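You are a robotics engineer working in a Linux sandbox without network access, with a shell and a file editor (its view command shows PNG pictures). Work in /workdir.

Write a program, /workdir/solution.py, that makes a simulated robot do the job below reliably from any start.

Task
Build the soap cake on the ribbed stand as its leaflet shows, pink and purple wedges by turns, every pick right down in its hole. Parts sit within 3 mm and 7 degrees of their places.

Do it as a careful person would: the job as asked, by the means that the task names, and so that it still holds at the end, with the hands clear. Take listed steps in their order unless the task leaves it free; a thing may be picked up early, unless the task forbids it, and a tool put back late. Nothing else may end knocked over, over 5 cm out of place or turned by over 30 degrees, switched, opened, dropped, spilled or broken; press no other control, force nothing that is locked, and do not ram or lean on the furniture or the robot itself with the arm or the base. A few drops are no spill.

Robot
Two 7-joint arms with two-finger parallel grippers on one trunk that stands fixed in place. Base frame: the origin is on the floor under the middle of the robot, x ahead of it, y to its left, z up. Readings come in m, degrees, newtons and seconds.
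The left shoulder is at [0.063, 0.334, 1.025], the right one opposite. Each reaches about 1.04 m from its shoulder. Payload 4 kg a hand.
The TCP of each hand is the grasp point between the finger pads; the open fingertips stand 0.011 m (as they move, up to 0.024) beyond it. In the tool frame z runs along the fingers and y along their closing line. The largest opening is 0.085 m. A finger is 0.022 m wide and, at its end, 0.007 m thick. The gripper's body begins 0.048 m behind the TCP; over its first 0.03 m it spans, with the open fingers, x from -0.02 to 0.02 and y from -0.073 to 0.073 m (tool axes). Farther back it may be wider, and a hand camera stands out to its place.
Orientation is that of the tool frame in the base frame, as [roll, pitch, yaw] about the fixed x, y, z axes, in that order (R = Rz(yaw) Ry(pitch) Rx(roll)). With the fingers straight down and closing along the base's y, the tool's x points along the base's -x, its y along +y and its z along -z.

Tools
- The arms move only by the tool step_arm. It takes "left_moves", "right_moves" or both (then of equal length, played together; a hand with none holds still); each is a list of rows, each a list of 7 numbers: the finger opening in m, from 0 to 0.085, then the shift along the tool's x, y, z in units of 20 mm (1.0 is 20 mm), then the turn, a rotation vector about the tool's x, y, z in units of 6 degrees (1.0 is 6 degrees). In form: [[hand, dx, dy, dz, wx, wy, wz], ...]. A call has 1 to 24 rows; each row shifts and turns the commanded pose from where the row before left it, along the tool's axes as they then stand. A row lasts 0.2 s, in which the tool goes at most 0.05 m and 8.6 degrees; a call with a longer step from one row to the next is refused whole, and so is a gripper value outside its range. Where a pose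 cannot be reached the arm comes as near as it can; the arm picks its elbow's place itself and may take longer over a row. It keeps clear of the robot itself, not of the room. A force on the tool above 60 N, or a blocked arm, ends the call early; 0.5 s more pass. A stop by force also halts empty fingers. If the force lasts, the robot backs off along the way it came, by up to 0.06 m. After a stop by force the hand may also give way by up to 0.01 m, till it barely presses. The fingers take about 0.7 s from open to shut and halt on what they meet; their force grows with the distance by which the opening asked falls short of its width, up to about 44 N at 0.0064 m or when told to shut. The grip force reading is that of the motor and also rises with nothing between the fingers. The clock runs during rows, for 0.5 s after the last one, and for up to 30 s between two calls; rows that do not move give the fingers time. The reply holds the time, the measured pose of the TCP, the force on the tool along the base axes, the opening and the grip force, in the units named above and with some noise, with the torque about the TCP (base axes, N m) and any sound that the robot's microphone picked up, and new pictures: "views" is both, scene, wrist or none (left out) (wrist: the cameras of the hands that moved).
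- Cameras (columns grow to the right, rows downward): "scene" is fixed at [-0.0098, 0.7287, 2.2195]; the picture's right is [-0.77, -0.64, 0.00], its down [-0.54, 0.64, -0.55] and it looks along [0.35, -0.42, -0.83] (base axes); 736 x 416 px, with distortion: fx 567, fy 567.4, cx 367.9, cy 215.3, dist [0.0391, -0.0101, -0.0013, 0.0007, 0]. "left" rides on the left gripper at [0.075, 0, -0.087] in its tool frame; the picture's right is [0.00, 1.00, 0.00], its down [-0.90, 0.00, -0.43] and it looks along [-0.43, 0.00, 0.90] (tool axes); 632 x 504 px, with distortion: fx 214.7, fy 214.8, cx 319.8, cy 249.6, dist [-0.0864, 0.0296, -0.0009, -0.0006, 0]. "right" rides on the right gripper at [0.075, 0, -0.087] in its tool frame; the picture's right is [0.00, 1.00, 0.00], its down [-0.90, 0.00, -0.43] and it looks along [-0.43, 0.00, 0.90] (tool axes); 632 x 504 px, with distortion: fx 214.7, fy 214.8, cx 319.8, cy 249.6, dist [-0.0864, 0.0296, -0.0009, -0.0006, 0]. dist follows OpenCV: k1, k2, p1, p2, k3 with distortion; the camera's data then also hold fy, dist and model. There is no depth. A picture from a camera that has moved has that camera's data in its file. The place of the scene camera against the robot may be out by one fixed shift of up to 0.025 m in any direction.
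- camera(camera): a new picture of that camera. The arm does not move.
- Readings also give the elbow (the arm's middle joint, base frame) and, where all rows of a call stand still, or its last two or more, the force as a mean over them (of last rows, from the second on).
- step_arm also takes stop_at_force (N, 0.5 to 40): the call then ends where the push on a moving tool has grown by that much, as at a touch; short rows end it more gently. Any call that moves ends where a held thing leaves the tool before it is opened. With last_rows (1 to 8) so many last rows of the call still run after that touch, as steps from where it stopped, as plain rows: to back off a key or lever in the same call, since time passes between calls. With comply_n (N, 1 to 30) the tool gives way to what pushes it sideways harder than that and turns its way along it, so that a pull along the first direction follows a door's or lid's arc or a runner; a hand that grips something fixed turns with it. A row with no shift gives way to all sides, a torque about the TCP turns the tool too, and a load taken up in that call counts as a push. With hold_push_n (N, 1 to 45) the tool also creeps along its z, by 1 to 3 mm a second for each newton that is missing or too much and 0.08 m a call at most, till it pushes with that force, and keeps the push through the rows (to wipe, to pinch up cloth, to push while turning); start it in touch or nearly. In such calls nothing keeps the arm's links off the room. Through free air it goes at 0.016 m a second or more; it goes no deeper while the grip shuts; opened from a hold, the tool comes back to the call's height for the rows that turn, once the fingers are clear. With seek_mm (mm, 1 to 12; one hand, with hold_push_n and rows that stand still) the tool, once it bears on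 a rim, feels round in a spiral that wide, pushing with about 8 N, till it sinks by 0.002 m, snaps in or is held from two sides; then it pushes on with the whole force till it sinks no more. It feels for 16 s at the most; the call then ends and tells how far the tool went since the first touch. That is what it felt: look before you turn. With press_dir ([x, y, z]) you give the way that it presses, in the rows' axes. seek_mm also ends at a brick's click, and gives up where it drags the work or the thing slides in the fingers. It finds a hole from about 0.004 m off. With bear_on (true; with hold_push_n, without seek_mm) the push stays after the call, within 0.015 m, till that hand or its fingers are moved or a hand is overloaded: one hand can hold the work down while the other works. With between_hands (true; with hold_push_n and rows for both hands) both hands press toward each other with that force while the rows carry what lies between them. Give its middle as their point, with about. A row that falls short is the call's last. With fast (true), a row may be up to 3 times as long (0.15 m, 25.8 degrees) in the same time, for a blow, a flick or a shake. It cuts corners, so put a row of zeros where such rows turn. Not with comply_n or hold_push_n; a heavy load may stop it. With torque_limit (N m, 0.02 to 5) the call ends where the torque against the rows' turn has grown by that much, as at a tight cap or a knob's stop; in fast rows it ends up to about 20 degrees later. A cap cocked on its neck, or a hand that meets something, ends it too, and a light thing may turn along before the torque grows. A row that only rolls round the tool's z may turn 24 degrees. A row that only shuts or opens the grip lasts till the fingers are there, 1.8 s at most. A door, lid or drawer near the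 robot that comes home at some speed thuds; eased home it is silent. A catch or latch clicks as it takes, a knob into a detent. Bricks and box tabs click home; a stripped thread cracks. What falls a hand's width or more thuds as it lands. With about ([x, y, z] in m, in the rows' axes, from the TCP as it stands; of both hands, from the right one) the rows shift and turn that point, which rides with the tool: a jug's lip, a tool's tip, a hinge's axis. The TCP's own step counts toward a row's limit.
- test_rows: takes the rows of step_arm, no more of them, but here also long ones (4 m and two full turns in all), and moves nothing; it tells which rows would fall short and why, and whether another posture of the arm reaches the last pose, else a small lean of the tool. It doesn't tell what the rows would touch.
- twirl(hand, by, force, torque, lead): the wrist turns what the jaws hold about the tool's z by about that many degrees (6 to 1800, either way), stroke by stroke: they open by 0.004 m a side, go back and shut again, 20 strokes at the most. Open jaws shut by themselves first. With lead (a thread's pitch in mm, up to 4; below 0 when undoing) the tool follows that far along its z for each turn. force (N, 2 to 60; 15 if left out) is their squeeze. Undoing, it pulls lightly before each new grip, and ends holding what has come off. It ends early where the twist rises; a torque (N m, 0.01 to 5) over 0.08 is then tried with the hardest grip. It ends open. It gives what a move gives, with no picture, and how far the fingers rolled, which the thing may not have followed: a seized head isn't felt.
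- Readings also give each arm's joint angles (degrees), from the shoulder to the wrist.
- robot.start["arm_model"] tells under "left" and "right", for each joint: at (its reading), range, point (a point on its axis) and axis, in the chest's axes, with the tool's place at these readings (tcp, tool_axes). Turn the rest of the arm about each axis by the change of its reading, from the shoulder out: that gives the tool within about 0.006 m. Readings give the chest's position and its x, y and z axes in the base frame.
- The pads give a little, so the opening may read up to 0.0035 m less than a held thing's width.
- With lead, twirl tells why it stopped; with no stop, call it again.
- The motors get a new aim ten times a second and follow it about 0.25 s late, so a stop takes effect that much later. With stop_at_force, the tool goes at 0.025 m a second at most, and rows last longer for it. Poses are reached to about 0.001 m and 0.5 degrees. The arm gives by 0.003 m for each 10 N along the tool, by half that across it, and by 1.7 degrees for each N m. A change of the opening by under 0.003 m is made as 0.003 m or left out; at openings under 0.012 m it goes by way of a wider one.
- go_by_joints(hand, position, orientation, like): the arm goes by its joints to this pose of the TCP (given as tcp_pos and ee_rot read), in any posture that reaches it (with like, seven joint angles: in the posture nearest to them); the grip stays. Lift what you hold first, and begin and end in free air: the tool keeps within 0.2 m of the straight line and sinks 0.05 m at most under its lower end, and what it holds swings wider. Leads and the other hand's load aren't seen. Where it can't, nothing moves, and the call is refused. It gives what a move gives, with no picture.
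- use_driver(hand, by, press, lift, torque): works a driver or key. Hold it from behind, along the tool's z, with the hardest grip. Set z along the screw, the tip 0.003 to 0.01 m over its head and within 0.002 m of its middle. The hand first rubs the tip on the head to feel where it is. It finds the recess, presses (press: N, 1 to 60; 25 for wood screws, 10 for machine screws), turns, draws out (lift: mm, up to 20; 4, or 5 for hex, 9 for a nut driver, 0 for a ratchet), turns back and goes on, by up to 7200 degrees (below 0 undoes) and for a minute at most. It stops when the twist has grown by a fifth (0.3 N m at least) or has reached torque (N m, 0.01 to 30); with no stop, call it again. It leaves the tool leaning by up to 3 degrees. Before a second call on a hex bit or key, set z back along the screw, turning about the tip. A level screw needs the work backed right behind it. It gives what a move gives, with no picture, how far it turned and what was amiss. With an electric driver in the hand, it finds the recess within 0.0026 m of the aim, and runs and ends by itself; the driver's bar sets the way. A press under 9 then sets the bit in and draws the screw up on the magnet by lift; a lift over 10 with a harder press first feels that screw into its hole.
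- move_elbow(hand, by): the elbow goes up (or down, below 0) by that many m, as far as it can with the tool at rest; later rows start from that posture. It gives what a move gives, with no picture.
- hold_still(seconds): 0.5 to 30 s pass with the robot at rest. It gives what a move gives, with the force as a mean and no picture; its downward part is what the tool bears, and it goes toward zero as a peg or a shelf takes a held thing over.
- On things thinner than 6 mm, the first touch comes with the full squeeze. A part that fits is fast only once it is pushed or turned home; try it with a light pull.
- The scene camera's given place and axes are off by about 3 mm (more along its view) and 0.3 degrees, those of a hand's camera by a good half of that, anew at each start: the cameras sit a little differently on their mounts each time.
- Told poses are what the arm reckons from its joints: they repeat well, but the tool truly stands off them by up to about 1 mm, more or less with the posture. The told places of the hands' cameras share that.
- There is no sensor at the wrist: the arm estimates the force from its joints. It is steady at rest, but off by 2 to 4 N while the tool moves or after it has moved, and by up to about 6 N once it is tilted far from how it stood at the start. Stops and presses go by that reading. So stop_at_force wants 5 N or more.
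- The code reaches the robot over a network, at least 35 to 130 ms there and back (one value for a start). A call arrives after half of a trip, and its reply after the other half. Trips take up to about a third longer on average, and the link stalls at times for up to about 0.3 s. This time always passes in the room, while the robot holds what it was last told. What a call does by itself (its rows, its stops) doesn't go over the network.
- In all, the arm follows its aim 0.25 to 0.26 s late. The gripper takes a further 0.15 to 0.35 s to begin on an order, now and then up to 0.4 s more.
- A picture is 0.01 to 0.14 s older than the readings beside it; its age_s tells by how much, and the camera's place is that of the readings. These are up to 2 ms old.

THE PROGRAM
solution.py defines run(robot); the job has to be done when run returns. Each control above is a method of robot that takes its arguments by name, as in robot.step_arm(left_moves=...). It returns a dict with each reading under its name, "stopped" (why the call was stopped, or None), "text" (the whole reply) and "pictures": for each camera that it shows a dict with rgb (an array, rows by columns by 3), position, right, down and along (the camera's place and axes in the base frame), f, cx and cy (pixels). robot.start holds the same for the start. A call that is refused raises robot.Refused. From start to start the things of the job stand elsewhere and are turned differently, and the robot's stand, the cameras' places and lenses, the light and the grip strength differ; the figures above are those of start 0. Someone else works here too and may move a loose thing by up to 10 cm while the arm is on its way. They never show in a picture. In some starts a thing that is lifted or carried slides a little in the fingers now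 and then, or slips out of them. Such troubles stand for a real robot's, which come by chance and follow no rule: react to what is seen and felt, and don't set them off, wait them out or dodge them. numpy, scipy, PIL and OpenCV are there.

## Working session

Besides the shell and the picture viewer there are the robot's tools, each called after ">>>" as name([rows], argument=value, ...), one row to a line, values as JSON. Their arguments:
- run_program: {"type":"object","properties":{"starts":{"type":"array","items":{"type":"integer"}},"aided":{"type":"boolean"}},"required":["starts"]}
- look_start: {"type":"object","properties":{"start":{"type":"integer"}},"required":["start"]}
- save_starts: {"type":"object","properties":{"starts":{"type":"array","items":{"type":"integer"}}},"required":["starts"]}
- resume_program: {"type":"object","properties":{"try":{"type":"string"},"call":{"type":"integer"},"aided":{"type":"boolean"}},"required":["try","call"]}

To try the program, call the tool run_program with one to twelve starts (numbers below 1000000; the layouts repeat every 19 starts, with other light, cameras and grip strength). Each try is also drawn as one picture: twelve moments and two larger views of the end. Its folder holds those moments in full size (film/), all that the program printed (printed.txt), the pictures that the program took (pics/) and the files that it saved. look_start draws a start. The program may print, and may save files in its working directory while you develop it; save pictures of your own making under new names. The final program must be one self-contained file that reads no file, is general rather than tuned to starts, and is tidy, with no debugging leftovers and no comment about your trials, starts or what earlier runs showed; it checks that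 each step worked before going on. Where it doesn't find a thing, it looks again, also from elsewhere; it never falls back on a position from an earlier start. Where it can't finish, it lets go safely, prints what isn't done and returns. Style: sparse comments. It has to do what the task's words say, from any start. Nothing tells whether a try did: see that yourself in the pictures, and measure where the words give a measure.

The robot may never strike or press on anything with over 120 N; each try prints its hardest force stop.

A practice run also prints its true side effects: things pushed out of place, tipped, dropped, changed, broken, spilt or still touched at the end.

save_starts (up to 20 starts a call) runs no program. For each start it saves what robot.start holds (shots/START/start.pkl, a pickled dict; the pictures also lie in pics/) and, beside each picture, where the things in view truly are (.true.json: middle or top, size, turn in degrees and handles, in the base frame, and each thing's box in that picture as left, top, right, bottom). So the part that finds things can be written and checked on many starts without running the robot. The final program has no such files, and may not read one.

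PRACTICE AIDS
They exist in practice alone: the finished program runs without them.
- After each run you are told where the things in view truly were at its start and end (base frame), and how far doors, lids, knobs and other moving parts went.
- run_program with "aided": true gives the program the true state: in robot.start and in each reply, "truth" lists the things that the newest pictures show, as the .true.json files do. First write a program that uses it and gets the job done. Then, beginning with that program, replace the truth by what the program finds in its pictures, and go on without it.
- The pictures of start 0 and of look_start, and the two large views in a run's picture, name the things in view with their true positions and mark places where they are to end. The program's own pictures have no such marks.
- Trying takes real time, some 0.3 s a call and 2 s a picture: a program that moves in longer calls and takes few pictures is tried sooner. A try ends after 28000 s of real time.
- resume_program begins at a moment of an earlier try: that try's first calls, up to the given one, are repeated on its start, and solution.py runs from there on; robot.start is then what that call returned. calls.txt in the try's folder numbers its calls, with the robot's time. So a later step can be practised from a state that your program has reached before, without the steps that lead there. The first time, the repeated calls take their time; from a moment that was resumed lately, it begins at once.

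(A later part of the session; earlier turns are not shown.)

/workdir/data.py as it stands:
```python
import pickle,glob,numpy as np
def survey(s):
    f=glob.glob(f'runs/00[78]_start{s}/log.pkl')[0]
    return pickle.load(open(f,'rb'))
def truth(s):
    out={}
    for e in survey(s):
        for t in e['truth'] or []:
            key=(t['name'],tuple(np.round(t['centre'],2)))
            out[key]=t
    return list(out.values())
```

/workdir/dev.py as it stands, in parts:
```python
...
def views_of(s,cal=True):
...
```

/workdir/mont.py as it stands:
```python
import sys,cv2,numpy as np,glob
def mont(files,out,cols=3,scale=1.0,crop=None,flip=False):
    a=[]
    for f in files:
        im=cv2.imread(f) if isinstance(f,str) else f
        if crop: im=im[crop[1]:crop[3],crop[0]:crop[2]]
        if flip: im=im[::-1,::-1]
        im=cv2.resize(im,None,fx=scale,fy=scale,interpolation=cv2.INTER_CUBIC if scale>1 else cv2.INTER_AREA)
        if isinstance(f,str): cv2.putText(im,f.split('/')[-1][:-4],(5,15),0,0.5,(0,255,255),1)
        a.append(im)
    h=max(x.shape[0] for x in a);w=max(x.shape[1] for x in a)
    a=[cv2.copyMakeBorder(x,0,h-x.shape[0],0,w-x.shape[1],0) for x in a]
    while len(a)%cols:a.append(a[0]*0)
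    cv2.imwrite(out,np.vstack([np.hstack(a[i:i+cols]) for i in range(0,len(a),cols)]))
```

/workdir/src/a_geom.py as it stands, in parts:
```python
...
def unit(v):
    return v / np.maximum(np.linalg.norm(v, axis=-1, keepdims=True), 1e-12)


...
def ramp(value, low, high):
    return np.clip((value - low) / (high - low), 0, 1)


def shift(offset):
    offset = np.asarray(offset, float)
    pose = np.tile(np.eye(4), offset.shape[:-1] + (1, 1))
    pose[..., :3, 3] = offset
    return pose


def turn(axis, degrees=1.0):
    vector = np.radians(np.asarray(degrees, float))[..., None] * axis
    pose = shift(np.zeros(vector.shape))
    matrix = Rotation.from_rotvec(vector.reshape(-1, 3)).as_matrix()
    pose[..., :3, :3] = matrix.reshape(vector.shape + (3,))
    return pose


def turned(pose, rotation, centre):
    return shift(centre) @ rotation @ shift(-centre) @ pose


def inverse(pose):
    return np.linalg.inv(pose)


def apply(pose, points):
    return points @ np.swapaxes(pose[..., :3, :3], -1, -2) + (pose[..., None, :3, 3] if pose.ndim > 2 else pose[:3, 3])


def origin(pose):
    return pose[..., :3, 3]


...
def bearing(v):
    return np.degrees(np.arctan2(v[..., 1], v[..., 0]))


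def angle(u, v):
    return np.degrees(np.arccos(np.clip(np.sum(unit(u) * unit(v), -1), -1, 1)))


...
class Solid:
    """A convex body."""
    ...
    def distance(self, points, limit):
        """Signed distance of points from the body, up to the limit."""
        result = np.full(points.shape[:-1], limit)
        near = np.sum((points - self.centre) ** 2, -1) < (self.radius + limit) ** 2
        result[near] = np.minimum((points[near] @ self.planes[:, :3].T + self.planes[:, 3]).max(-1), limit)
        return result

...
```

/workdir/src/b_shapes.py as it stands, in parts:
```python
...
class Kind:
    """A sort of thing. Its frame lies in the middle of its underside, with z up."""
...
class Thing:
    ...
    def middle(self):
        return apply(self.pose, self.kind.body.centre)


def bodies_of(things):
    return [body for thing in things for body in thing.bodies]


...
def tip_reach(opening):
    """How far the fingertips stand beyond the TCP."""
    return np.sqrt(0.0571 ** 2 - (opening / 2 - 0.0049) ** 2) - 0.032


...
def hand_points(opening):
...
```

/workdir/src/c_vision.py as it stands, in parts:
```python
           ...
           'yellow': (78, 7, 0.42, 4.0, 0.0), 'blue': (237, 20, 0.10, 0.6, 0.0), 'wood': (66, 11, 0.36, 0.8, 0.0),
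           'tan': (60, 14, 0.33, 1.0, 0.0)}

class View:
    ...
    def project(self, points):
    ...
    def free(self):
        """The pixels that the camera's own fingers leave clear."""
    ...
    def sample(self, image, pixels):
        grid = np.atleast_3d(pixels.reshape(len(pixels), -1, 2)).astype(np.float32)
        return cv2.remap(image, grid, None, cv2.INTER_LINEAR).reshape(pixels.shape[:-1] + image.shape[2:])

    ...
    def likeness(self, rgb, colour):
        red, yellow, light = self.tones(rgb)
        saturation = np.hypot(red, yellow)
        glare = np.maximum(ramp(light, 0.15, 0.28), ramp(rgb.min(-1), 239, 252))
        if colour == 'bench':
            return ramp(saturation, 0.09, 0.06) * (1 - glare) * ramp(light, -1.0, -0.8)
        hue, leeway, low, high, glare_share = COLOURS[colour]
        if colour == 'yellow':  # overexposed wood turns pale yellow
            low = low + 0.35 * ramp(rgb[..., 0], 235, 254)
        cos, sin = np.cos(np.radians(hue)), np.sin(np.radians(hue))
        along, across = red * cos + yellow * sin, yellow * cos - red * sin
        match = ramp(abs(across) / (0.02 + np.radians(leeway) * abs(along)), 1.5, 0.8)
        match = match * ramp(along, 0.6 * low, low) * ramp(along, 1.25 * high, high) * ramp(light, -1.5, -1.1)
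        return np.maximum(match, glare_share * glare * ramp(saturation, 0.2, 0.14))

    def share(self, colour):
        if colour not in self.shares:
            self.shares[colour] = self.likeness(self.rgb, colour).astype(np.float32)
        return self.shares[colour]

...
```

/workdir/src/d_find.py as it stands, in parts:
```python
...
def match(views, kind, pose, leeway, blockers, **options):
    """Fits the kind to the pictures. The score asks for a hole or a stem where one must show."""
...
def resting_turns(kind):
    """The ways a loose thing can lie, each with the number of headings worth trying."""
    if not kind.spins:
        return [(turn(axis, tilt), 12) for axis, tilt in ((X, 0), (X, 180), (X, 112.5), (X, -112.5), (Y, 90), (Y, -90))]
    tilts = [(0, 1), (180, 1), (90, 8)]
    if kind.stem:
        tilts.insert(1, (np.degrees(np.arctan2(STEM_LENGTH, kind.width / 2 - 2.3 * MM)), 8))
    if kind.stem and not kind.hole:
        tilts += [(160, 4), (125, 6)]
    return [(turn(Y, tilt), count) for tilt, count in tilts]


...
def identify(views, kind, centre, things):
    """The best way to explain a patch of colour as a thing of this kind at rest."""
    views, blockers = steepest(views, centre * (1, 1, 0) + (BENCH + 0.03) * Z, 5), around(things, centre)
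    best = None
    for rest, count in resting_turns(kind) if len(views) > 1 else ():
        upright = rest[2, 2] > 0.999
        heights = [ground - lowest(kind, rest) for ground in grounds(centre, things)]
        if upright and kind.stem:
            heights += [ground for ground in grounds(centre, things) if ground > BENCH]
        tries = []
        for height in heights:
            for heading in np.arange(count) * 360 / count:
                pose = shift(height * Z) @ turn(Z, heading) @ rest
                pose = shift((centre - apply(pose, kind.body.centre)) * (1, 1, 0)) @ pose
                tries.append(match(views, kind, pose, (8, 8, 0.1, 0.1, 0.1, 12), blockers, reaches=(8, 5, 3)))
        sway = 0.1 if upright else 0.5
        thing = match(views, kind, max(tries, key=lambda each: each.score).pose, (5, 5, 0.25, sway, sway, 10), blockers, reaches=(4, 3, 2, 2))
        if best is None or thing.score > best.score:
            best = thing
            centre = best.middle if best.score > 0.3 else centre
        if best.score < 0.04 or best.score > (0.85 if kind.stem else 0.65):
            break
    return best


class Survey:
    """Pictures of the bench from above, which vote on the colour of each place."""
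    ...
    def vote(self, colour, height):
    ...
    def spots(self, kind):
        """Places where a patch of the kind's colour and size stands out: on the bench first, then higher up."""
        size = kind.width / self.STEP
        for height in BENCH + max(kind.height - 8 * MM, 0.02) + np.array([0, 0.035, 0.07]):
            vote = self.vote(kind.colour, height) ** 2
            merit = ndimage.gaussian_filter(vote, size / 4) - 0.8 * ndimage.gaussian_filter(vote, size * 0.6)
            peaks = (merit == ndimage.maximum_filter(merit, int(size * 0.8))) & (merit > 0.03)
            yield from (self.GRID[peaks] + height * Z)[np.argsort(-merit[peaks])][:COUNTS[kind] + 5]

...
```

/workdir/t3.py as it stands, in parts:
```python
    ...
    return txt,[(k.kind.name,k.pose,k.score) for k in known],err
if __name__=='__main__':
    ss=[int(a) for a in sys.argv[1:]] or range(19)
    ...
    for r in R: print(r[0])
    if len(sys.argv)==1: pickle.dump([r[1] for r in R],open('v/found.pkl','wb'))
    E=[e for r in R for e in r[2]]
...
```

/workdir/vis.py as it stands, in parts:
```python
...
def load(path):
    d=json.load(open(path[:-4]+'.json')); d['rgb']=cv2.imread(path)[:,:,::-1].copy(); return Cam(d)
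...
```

View /workdir/v/a.png

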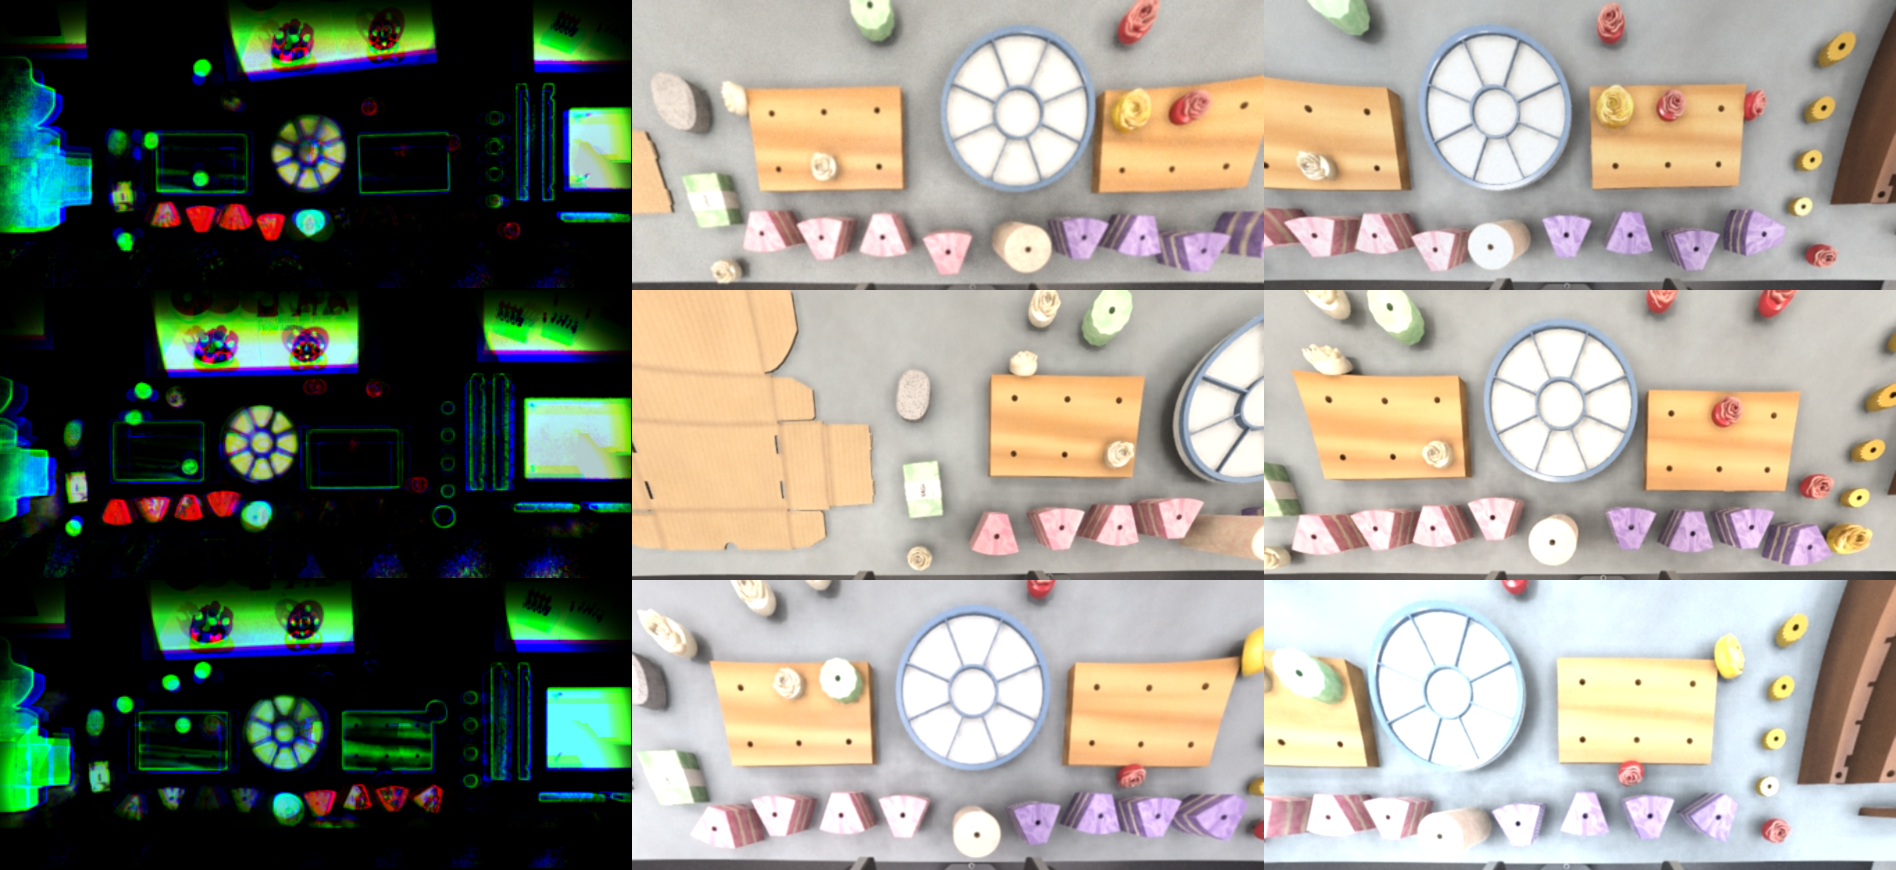

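```bash
cd /workdir && python - <<'E'
s=open('src/d_find.py').read()
s=s.replace("""            vote = self.vote(kind.colour, height) ** 2
""","""            vote = self.vote(kind.colour, height) ** 1.5
            vote -= ndimage.grey_opening(ndimage.grey_closing(vote, 3), int(1.4 * size))
""").replace("[:COUNTS[kind] + 5]","[:COUNTS[kind] + 7]")
s=s.replace("(turn(axis, tilt), 12)","(turn(axis, tilt), 16)").replace("reaches=(8, 5, 3)))","reaches=(10, 7, 4, 3)))")
s=s.replace("""        thing = match(views, kind, max(tries, key=lambda each: each.score).pose, (5, 5, 0.25, sway, sway, 10), blockers, reaches=(4, 3, 2, 2))
""","""        tries = [match(views, kind, each.pose, (5, 5, 0.25, sway, sway, 10), blockers, reaches=(6, 4, 3, 2, 2))
                 for each in sorted(tries, key=lambda each: -each.score)[:2]]
        thing = max(tries, key=lambda each: each.score)
""").replace("(0.85 if kind.stem else 0.65)","(0.85 if kind.stem else 0.6)")
open('src/d_find.py','w').write(s)
E
export OMP_NUM_THREADS=1 OPENBLAS_NUM_THREADS=1; time python t3.py | cut -c1-200
```

```text
0 z770 |ivo 93 |pin 92 85 80 80 |pur 94 81 76 75 |gre 94 |yel 68 |red 87/41 87 84 83/41 |cre 79 77 73 72 |B [0.83, 0.76] 14s
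1 z771 |ivo 80 |pin 86 84 81 78 |pur 86 79 75 68 |gre 89 |yel 67 |red 88/41 87 86 80 |cre 79 71(![ 1. -1. -2.] t160 dy0) 65 65 |B [0.77, 0.61] 13s
2 z768 |ivo 67 |pin 68 66 64 61 |pur 90 85 61 59 |gre 69 |yel 65 |red 85 74 69 68/41 |cre 78/180 65 64 60 |B [0.64, 0.67] 19s
3 z770 |ivo 90 |pin 82 78 76 76 |pur 86 81 74 71 |gre 91 |yel 58 |red 91 89/41 86 80 |cre 80/41 76 75 72 |B [0.76, 0.74] 14s
4 z769 |ivo 93 |pin 93 88 84 80 |pur 83 79 76 76 |gre 79 |yel 63 |red 85 81 80 77 |cre 80 75 75 67/41 |B [0.74, 0.61] 15s
5 z770 |ivo 84 |pin 86 86 85 78 |pur 82 79 77 77 |gre 79 |yel 61 |red 90 87 84 84 |cre 83 76 76 76 |B [0.76, 0.71] 15s
6 z771 |ivo 63 |pin 85 73 69 66 |pur 71 62 62 55 |gre 54 |yel 55 |red 89 73 71 64 |cre 84 82 78 67 |B [0.81, 0.67] 15s
7 z769 |ivo 87 |pin 102 87 86 76 |pur 75 71 68 61 |gre 92 |yel 74 |red 90 89 87/41 83/41 |cre 81 77/41 76 75/41 |B [0.66, 0.64] 13s
8 z771 |ivo 88 |pin 84 82 81 72 |pur 96 88 80 74 |gre 88 |yel 64 |red 92 81 81 77 |cre 81 78 74 71 |B [0.79, 0.64] 13s
9 z770 |ivo 85 |pin 83 82 77 77 |pur 89 80 79 75 |gre 68/32 |yel 40 |red 90/41 88 83 75 |cre 75 74 74 69 |B [0.75, 0.79] 17s
10 z769 |ivo 88 |pin 90 84 75 73 |pur 82 81 79 75 |gre 91 |yel 57 |red 87 86 85 79 |cre 80 78 77 72 |B [0.75, 0.8] 12s
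11 z770 |ivo 90 |pin 93 89 85 85 |pur 90 80 75 75 |gre 99 |yel 59 |red 91 88 87 86 |cre 83 83 82 75/41 |B [0.8, 0.77] 13s
12 z771 |ivo 75 |pin 74 73 72 58 |pur 74 74 74 68 |gre 91 |yel 73 |red 89 86 84 81 |cre 80 78 78 75/41 |B [0.77, 0.73] 14s
13 z769 |ivo 92 |pin 93 90 89 84 |pur 79 78 78 74 |gre 79/32 |yel 64 |red 91/41 90/41 88 83 |cre 80 79/41 74 73/41 |B [0.81, 0.65] 14s
14 z768 |ivo 85 |pin 82 80 77 53/180(![-0.  1.  0.] t0 dy-0) |pur 71 70 69 59 |gre 66 |yel 67 |red 79 79 74 74 |cre 79 74 67/41 64 |B [0.71, 0.67] 18s
15 z769 |ivo 81 |pin 99 93 90 83 |pur 85 85 79 79 |gre 96 |yel 66 |red 89 86 84 82/41 |cre 80 79 77 73 |B [0.77, 0.65] 14s
16 z768 |ivo 72 |pin 98 91 80 70 |pur 75 73 72 57 |gre 94 |yel 57/31 |red 85/41 82 80/41 73 |cre 84/41 82 80 73 |B [0.74, 0.79] 16s
17 z770 |ivo 73 |pin 95 94 87 83 |pur 80 78 73 70 |gre 81/32 |yel 65 |red 85/41 83 78 78 |cre 82 82 76/41 72/41 |B [0.68, 0.85] 15s
18 z770 |ivo 80 |pin 85 82 81 80 |pur 64 63 61 55 |gre 90 |yel 58/32 |red 90/41 87 83 83 |cre 84 81 80 76 |B [0.81, 0.79] 14s
pink 0 75 [ 0.28  0.3   0.32  0.03  0.05 -0.    0.32] [0.5  0.6  0.26 0.38 0.58 0.66 0.26]
purple 0 76 [ 0.44  0.48  0.3   0.04  0.04 -0.03  0.3 ] [0.58 0.63 0.21 0.39 0.74 0.77 0.21]
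cream 0 62 [ 0.2   0.35 -0.03  0.    0.2   0.35 -0.03] [0.57 0.74 0.07 0.   0.57 0.73 0.07]
cream 1 13 [-0.1   0.53 -0.25  0.   -0.49  0.35 -0.7 ] [0.83 1.01 0.45 0.   0.65 0.89 0.45]
red 0 61 [0.43 0.66 0.02 0.   0.45 0.64 0.02] [0.69 0.77 0.09 0.   0.7  0.77 0.09]
red 1 15 [ 0.14  0.03 -0.17  0.    0.11 -0.16 -0.12] [0.46 0.92 0.48 0.   0.79 0.56 0.59]
real	2m26.828s
user	4m30.631s
sys	0m7.444s
```

```bash
cd /workdir && python - <<'E'
s=open('src/d_find.py').read()
s=s.replace("""    best = None
    for rest, count in resting_turns(kind) if len(views) > 1 else ():
        upright = rest[2, 2] > 0.999
""","""    best, turns = None, resting_turns(kind)
    for rest, count in turns + turns[:2] if len(views) > 1 else ():
        upright = rest[2, 2] > 0.999
""").replace("if best.score < 0.04 or best.score > (0.85 if kind.stem else 0.6):","if best.score < 0.04 or (upright and thing is best and best.score > (0.85 if kind.stem else 0.6)):")
s+='''
    def clutter(self, known):
        """Whatever else stands on the bench, as rough blocks; a big pale patch is a card that leans back."""
        points = self.GRID + BENCH * Z
        bare, looks = np.zeros((2,) + points.shape[:2])
        for view in self.views:
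            clear = view.free.copy()
            for solid, pose in bodies_of(known):
                corners = apply(pose, solid.points)
                if (corners - view.eye).dot(view.pose[:3, 2]).min() > 0.02:
                    cv2.fillConvexPoly(clear, cv2.convexHull(view.project(corners).round().astype(np.int32)), 0)
            pixels = view.project(points)
            weight = view.sample(cv2.erode(clear, np.ones((7, 7))), pixels) * (unit(view.eye - points)[..., 2] > 0.6)
            bare += weight * view.sample(cv2.blur(view.share('bench'), (3, 3)), pixels)
            looks += weight
        flat = ndimage.binary_dilation(ndimage.binary_opening(self.vote('card', BENCH) > 0.5, iterations=7), iterations=12)
        taken = ndimage.binary_opening((looks > 0.5) & (bare < 0.3 * looks) & ~flat, iterations=2)
        patches, count = ndimage.label(taken)
        blocks = []
        for label in range(1, count + 1):
            foot = cv2.convexHull(points[patches == label][:, :2].astype(np.float32))
            foot = cv2.approxPolyDP(foot, 2 * MM, True)[:, 0].astype(float)
            if len(foot) < 3:
                continue
            wide = cv2.minAreaRect(foot.astype(np.float32))[1]
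            top = np.c_[foot + (0.1, 0), np.full(len(foot), 0.2)] if min(wide) > 0.08 else np.c_[foot, np.full(len(foot), 0.03)]
            blocks.append(Thing(Kind('clutter', None, Solid(np.r_[np.c_[foot, np.zeros(len(foot))], top])), shift(BENCH * Z)))
        return blocks
'''
open('src/d_find.py','w').write(s)
s=open('src/c_vision.py').read()
s=s.replace("return ramp(saturation, 0.09, 0.06) * (1 - glare) * ramp(light, -1.0, -0.8)","return ramp(saturation / (1 + 2 * ramp(light, -0.2, -1.0)), 0.06, 0.04) * (1 - glare)").replace("'tan': (60, 14, 0.33, 1.0, 0.0)}","'tan': (60, 14, 0.33, 1.0, 0.0), 'card': (66, 12, 0.2, 0.8, 0.0)}")
open('src/c_vision.py','w').write(s)
E
cat > t6.py <<'E'
from dev import *
F=pickle.load(open('v/found.pkl','rb'));K={k.name:k for k in [*COUNTS,STAND,BOARD]}
ims=[]
for s in (1,2,5,9,11,14,17,18,12):
    V=views_of(s);S=Survey(V);known=[Thing(K[n],p,sc) for n,p,sc in F[s]]
    P=S.GRID+BENCH*Z;tot=0;W=0
    for v in V:
        px=v.project(P);w=(v.sample(v.free,px)*ramp(unit(v.eye-P)[...,2],0.5,1)**12)[...,None];tot=tot+w*v.sample(v.rgb,px)*150/np.exp(v.level);W=W+w
    im=cv2.resize(np.clip(tot/(W+1e-9),0,255).astype(np.uint8)[::-1,::-1,::-1],None,fx=1.4,fy=1.4)
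    def pix(p): return np.stack([(S.GRID[0,-1,1]-p[:,1]),(S.GRID[-1,0,0]-p[:,0])],-1)/S.STEP*1.4
    for t in S.clutter(known):
        p=t.kind.body.points;cv2.polylines(im,[cv2.convexHull(pix(p[p[:,2]<1e-6]).round().astype(np.int32))],True,(0,0,255) if t.kind.height>0.1 else (255,0,0))
    cv2.putText(im,str(s),(5,280),0,0.6,(0,255,255));ims.append(im)
mont(ims,'v/a.png',3)
E
python t6.py
```

```text
(no output)
```

View /workdir/v/a.png

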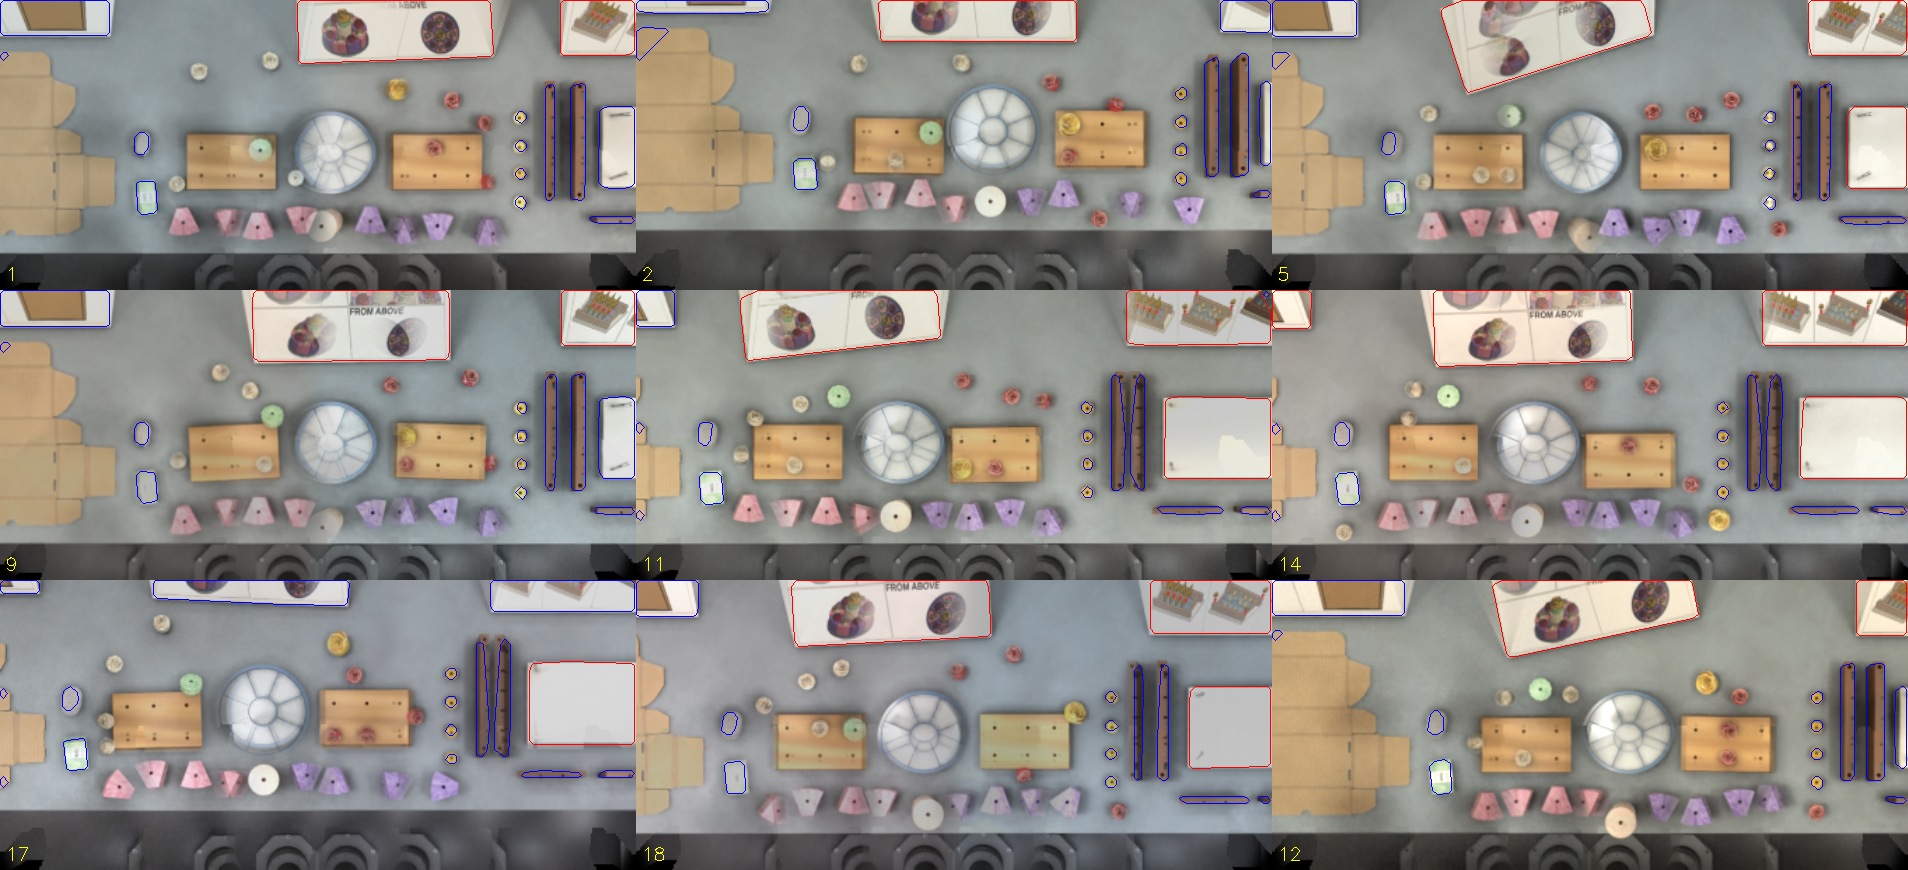

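```bash
cd /workdir && python - <<'E'
s=open('src/d_find.py').read()
s=s.replace("""            wide = cv2.minAreaRect(foot.astype(np.float32))[1]
            top = np.c_[foot + (0.1, 0), np.full(len(foot), 0.2)] if min(wide) > 0.08 else np.c_[foot, np.full(len(foot), 0.03)]
""","""            card = foot[:, 0].max() > 1.0 and np.ptp(foot[:, 1]) > 0.08
            top = np.c_[foot + (0.11 * card, 0), np.full(len(foot), 0.2 if card else 0.03)]
""").replace("a big pale patch is a card that leans back","a wide patch at the back is a leaning card")
s=s.replace("Kind('clutter', None,","Kind('card' if card else 'clutter', None,")
open('src/d_find.py','w').write(s)
E
cat > src/e_plan.py <<'E'


# ---------------------------------------------------------------- reach, room and grasps

UPPER_ARM, FOREARM, WRIST_TO_TCP = 0.4208, 0.3143, 0.3095
FULL_STRETCH = 0.722
DOWN = turn(X, 180)
NEVER = 100.0


class Reach:
    """The joints of an arm with its elbow up."""

    def __init__(self, shoulder):
        self.shoulder, self.side = shoulder, np.sign(shoulder[1])

    def wrist(self, poses):
        return origin(poses) - WRIST_TO_TCP * poses[..., :3, 2] - self.shoulder

    def joints(self, poses):
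        wrist = self.wrist(poses)
        span = np.linalg.norm(wrist, axis=-1)
        elbow = np.arccos(np.clip((span ** 2 - UPPER_ARM ** 2 - FOREARM ** 2) / (2 * UPPER_ARM * FOREARM), -1, 1))
        lift = np.arccos(wrist[..., 2] / span) - np.arctan2(FOREARM * np.sin(elbow), UPPER_ARM + FOREARM * np.cos(elbow))
        forearm = turn(Z, bearing(wrist)) @ turn(Y, np.degrees(lift + elbow))
        hand = np.swapaxes(forearm, -1, -2) @ poses @ turn(Z, 180)
        return np.stack([-self.side * bearing(wrist), np.degrees(lift), 0 * span, np.degrees(elbow),
                         self.side * bearing(hand[..., :3, 2]), angle(hand[..., :3, 2], Z),
                         self.side * bearing(hand[..., 2, :3] * (-1, 1, 1))], -1)

    def strain(self, poses):
        """Zero for an easy pose, NEVER or more for one out of range."""
        span, joints = np.linalg.norm(self.wrist(poses), axis=-1), abs(self.joints(poses))
        limits = [(span, 0.685, FULL_STRETCH), (-span, -0.38, -0.3), (joints[..., 0], 70, 100), (joints[..., 4], 65, 100),
                  (-joints[..., 5], -32, -14), (joints[..., 5], 100, 113), (joints[..., 6], 125, 162)]
        shares = np.maximum([(value - easy) / (last - easy) for value, easy, last in limits], 0)
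        return np.sum(shares ** 2 + NEVER * (shares > 1), 0)

    def eased(self, poses):
        """The poses, leaned about the TCP as far as the arm needs to get there."""
        for _ in range(6):
            wrist = self.wrist(poses)
            excess = np.maximum(np.linalg.norm(wrist, axis=-1) - (FULL_STRETCH - 4 * MM), 0)
            poses = turned(poses, turn(unit(np.cross(poses[..., :3, 2], wrist)), np.degrees(excess / WRIST_TO_TCP)), origin(poses))
        return poses


def gaps(poses, points, things, limit):
    """For each pose, the distance of the points from the bench and from each of the things near them."""
    world = apply(poses.reshape(-1, 4, 4), points)
    result = [np.minimum(world[..., 2].min(1) - BENCH, limit)]
    for solid, pose in bodies_of(things):
        corners = apply(pose, solid.points)
        low, high = corners.min(0) - limit, corners.max(0) + limit
        rows, columns = np.nonzero(world[..., 2] < high[2])
        near = world[rows, columns]
        keep = np.all((near[:, :2] > low[:2]) & (near[:, :2] < high[:2]), 1)
        if keep.any():
            result.append(np.full(len(world), limit))
            np.minimum.at(result[-1], rows[keep], solid.distance(apply(inverse(pose), near[keep]), limit))
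    return np.reshape(result, (-1,) + poses.shape[:-2])


def nearby(things, point, reach=0.16):
    return [thing for thing in things if np.linalg.norm((thing.middle - point)[:2]) < reach + thing.kind.body.radius]


def crowding(poses, points, things):
    gap = gaps(poses, points, things, 6 * MM)
    return np.sum(ramp(gap, 6 * MM, 0) ** 3 * 3 + np.maximum(-gap, 0) / MM * 3, 0)


@lru_cache(maxsize=None)
def grasps(kind, flipped=False):
    """Tool poses in the thing's frame, by way of holding and by spin about its axis, and how poor each way is."""
    if kind.stem:
        top, depths = (18 * MM, [(2, 0), (6, 0.5)]) if kind.hole else (10 * MM, [(-3, 0), (1.5, 0.5)] if flipped else [(2, 0)])
    else:
        top, depths = kind.height, [(57, 0.8), (51, 0.4), (44, 0)] if kind.spins else [(15, 0), (25, 0.4)]
    poses, costs = [], []
    for depth, cost in depths:
        for pitch in np.arange(-60, 61, 7.5):
            side = 1 if pitch >= 0 else -1
            corner = np.array([side * 11 * MM * (1 - abs(pitch) / 45), 0, depth * MM])
            pose = shift(corner) @ turn(Y, pitch) @ DOWN @ shift([-side * 11 * MM, 0, -tip_reach(kind.width)])
            poses.append(shift(top * Z) @ turn(Y, 180) @ pose if flipped else pose)
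            costs.append(cost + (pitch / 35) ** 2)
    spins = turn(Z, np.arange(0, 360, 10) if kind.spins else [90, -90])
    poses = shift(kind.body.centre * (1, 1, 0)) @ spins @ np.array(poses)[:, None]
    if not kind.spins:
        return poses.reshape(-1, 1, 4, 4), np.repeat(costs, 2)
    return poses, np.array(costs)


def wide_for(kind):
    return round(kind.width + 9 * MM, 3)


@lru_cache(maxsize=None)
def working_points(kind):
    """The room that the hand takes while it opens and shuts on this kind."""
    return np.r_[hand_points(wide_for(kind)), hand_points(kind.width)[hand_points(kind.width)[:, 2] > tip_reach(kind.width) - 6 * MM]]


def pose_costs(reaches, poses, kind, things):
    """For each arm, how poor each of the tool poses is."""
    costs = np.array([reach.strain(poses) for reach in reaches]) + NEVER * (poses[..., 2, 2] > -0.4)
    open_to_some = costs.min(0) < NEVER
    if open_to_some.any():
        costs[:, open_to_some] += crowding(poses[open_to_some], working_points(kind), nearby(things, origin(poses).mean((0, 1))))
    return costs


def best_poses(reaches, poses, kind, things, extra=0):
    """For each arm and way of holding: the least cost, and the tool pose that has it."""
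    costs = pose_costs(reaches, poses, kind, things) + extra
    return costs.min(-1), poses[np.arange(len(poses)), costs.argmin(-1)]


def taking(reaches, thing, things, flipped=False):
    poses, costs = grasps(thing.kind, flipped)
    return best_poses(reaches, thing.pose @ poses, thing.kind, [other for other in things if other is not thing], costs[:, None])


def putting(reaches, kind, seat, holds, things):
    """As best_poses, for the holds at the seat. A wedge that is out of reach may come down leaning on its inner edge."""
    if kind.spins:
        return best_poses(reaches, seat @ holds, kind, things)
    leans = np.array([0, 2, 4, 6])
    tipped = turned(np.eye(4), turn(Y, -leans), np.array([-27 * MM, 0, 0]))
    return best_poses(reaches, seat @ tipped @ holds, kind, things, 0.7 * leans)
E
cat > t7.py <<'E'
from dev import *
from multiprocessing import Pool
F=pickle.load(open('v/found.pkl','rb'));K={k.name:k for k in [*COUNTS,STAND,BOARD]}
RS=[Reach(np.array([0.06,0.33*s,1.025])) for s in(1,-1)]
def one(s):
    cv2.setNumThreads(1)
    known=[Thing(K[n],p,sc) for n,p,sc in F[s]]
    for t in known:
        if t.kind is PINK and t.pose[2,2]<0: t.pose=t.pose@shift(0.045*Z)@turn(X,180)
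    things=known+Survey(views_of(s)).clutter(known);st=known[0].pose
    t0=time.time();txt=f'{s}:'
    cell=lambda c,z=0: st@turn(Z,45*c)@shift([CELL_RADIUS,0,z])
    for kind,seats in ((PINK,[cell(c) for c in(0,2,6,4)]),(PURPLE,[cell(c) for c in(1,7,3,5)]),(CREAM,[cell(c,0.045) for c in(0,2,6,4)]),(RED,[cell(c,0.045) for c in(1,7,3,5)]),(CORE,[st]),(GREEN,[st@shift(0.075*Z)]),(YELLOW,[st@shift(0.093*Z)])):
        txt+=' |'
        loose=[t for t in known if t.kind is kind]
        for seat in seats:
            pc,pp=putting(RS,kind,seat,grasps(kind)[0],things);opts=[]
            for t in loose:
                tc,tp=taking(RS,t,things);c=tc+pc;a,g=np.unravel_index(c.argmin(),c.shape);opts.append((c.min(),t,a,g,tc[a,g],tp[a,g]))
            c,t,a,g,tc,tp=min(opts,key=lambda o:o[0])
            lean=angle((pp[a,g]@inverse(grasps(kind)[0][g,0]))[:3,2],Z)
            txt+=f' {"LR"[a]}{angle(pp[a,g][:3,2],-Z):.0f}:{c:.1f}'+(f'~{lean:.0f}' if lean>1 else '')+(f'(pick {tc:.0f} at {t.middle[:2].round(2)} tilt {angle(t.pose[:3,2],Z):.0f})' if tc>5 else '')
            loose.remove(t);t.pose=seat
    return txt+f' {time.time()-t0:.0f}s'
if __name__=='__main__':
    with Pool(2) as p:
        for r in p.map(one,[int(a) for a in sys.argv[1:]] or range(19),1): print(r)
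E
export OMP_NUM_THREADS=1 OPENBLAS_NUM_THREADS=1; time python t7.py
```

```text
0: | L22:0.7 L0:0.0 L7:0.0 L8:0.3 | L0:1.2 R15:3.5 L0:0.7 R0:0.8 | L15:1.2 L22:1.3 L7:1.9 L8:1.9 | L15:1.1 R15:1.1 R22:1.3 R37:2.2 | L7:0.8 | L7:0.5 | R30:1.6 5s
1: | R22:0.9 L7:0.0 R0:0.0 L0:0.0 | L7:2.3 R0:1.7 R0:0.7 R0:0.7 | L22:1.3 L22:1.3 L30:1.6 L0:9.4(pick 8 at [0.63 0.05] tilt 0) | R22:1.7 R7:1.0 R15:1.2 R8:1.9 | R7:0.8 | L15:0.7 | R15:1.2 6s
2: | R30:4.5~4 R15:0.2 R7:0.0 R22:0.4 | L23:6.1 R7:2.5 R0:1.0 R0:0.7 | L30:2.3 R15:2.0 R30:2.3 L60:306.7(pick 306 at [0.67 0.27] tilt 180) | L23:1.4 R22:1.3 R7:1.9 R53:3.2 | R7:0.9 | R22:0.9 | R7:1.8 4s
3: | L30:1.0 L0:0.0 L15:0.2 L0:0.0 | L8:1.8 R7:2.0 R0:1.2 R0:0.7 | L23:1.3 L7:1.0 L23:1.4 L8:1.9 | L30:1.7 R15:1.1 R7:1.1 R8:1.9 | L7:0.8 | L15:0.7 | R7:1.6 5s
4: | R30:4.5~4 R15:0.2 R7:0.0 R15:0.2 | R16:7.0~6 R8:2.5 R0:1.0 R15:4.5 | R30:1.9 L22:1.3 R15:2.0 L52:7.7(pick 7 at [0.76 0.03] tilt 41) | R30:1.9 R15:1.1 R8:1.9 R7:1.9 | R8:0.9 | L30:1.2 | R8:0.9 5s
5: | L30:1.0 L0:0.0 L15:0.2 L0:0.0 | L8:1.8 R7:2.0 L0:0.7 R0:0.7 | L23:1.3 L7:1.0 L15:1.9 L8:1.9 | L30:1.7 R15:1.1 R7:1.0 R15:1.1 | L7:0.8 | L8:0.6 | R7:1.6 5s
6: | L30:1.0 L0:0.0 L15:0.2 L0:0.0 | L8:1.8 R7:2.0 L0:0.7 R0:0.7 | L23:1.3 L7:1.0 L15:1.1 L23:1.3 | L30:1.8 R15:1.1 R22:1.3 R8:1.9 | L7:0.8 | L8:0.5 | R7:1.6 5s
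7: | L30:1.0 L0:0.0 R7:0.0 L0:0.0 | L8:1.8 R7:2.0 L0:0.7 R0:0.7 | L23:1.3 L22:1.3 L37:2.0 L45:2.5 | L30:1.7 R15:1.2 R7:1.2 R15:1.3 | L7:0.8 | L8:0.5 | R22:1.3 5s
8: | R23:0.9 L8:0.0 R8:0.1 L0:0.0 | L7:2.2 R8:1.8 R0:0.7 R0:0.7 | L22:1.3 L15:1.1 L23:1.3 L7:1.9 | L22:1.3 R23:1.6 R8:1.8 R7:1.8 | R8:0.8 | L15:0.7 | R23:2.4 5s
9: | R22:0.8 L7:0.0 R0:0.1 L0:0.0 | L7:2.2 R0:1.6 R0:0.7 R0:0.7 | L22:1.3 L7:1.0 L22:1.3 L8:1.9 | R22:1.6 R15:1.1 R15:1.1 R7:1.9 | R7:0.8 | L37:1.7 | R7:1.5 6s
10: | L22:0.7 L0:0.0 L7:0.0 L0:0.0 | L0:1.2 R15:3.5 L0:0.9 R0:0.8 | L15:1.1 L7:1.0 L7:1.0 L8:1.9 | L30:1.6 R15:1.1 R15:1.1 L7:1.9 | L7:0.8 | L7:0.7 | R15:1.9 6s
11: | L15:0.4 L0:0.0 L0:0.0 L22:6.3(pick 6 at [0.54 0.2 ] tilt 0) | L0:0.8 L0:1.6 L0:0.7 L0:1.4 | L15:1.1 L7:1.0 L7:1.9 L37:2.2 | L30:1.6 R22:1.3 R15:1.1 L7:1.9 | L0:0.8 | L7:0.6 | L7:1.5 5s
12: | R22:0.6 R8:0.0 R0:0.0 L8:0.1 | R8:2.6 R0:1.0 R0:0.7 R0:0.7 | R22:1.3 L15:1.1 L23:1.3 R15:2.0 | R15:1.2 R7:1.0 R7:1.9 R8:1.9 | R0:0.8 | L15:0.7 | R7:0.8 5s
13: | L30:1.0 L0:0.0 L15:0.2 L0:0.0 | L7:1.8 R7:2.0 R0:1.2 R0:1.2 | L22:1.3 L22:1.3 L37:2.0 L45:2.5 | L15:1.2 R15:1.1 R15:1.1 R7:1.8 | L7:0.8 | L37:1.6 | R7:0.9 5s
14: | L15:0.4 L0:0.0 L0:0.0 L0:0.0 | L0:0.8 L0:1.6 L0:0.7 L0:1.0 | L15:1.1 L15:1.1 L7:1.9 L45:2.5 | L15:1.1 R22:1.3 L22:1.5 L15:2.0 | L0:0.8 | L7:0.6 | L15:1.0 5s
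15: | L30:1.0 L0:0.0 L15:0.2 L0:0.0 | L8:1.8 R7:2.0 R0:1.2 R0:0.7 | L23:1.3 L30:1.6 L15:2.0 L8:1.9 | L15:1.9 R15:1.1 R22:1.3 R45:2.5 | L8:0.8 | L8:0.5 | R7:1.6 5s
16: | L23:0.7 L0:0.0 L7:0.0 L0:0.0 | L0:1.2 R15:3.5 L0:0.7 R0:0.8 | L15:1.1 L7:1.0 L7:1.9 L38:2.2 | L15:2.0 R15:1.1 R15:1.9 R45:2.8 | L7:0.8 | L7:0.5 | R45:2.7 4s
17: | L23:4.2~4 L8:0.0 L8:0.2 L0:0.0 | L7:2.2 L16:6.4~4 L0:1.4 R0:105.2 | L22:1.4 L23:1.4 L23:1.5 L30:1.7 | L30:1.7 R30:1.6 L8:1.9 L15:1.9 | L8:0.8 | L38:2.1 | R30:1.8 4s
18: | L22:0.7 L0:0.0 L7:0.0 L0:0.0 | L0:1.2 R15:3.5 L0:0.7 R0:0.8 | L15:1.2 L7:1.0 L15:1.1 L7:1.9 | L15:1.1 R15:1.1 R23:1.4 R22:1.7 | L7:0.8 | L7:0.5 | R15:1.1 5s
real	0m57.467s
user	1m48.226s
sys	0m2.529s
```

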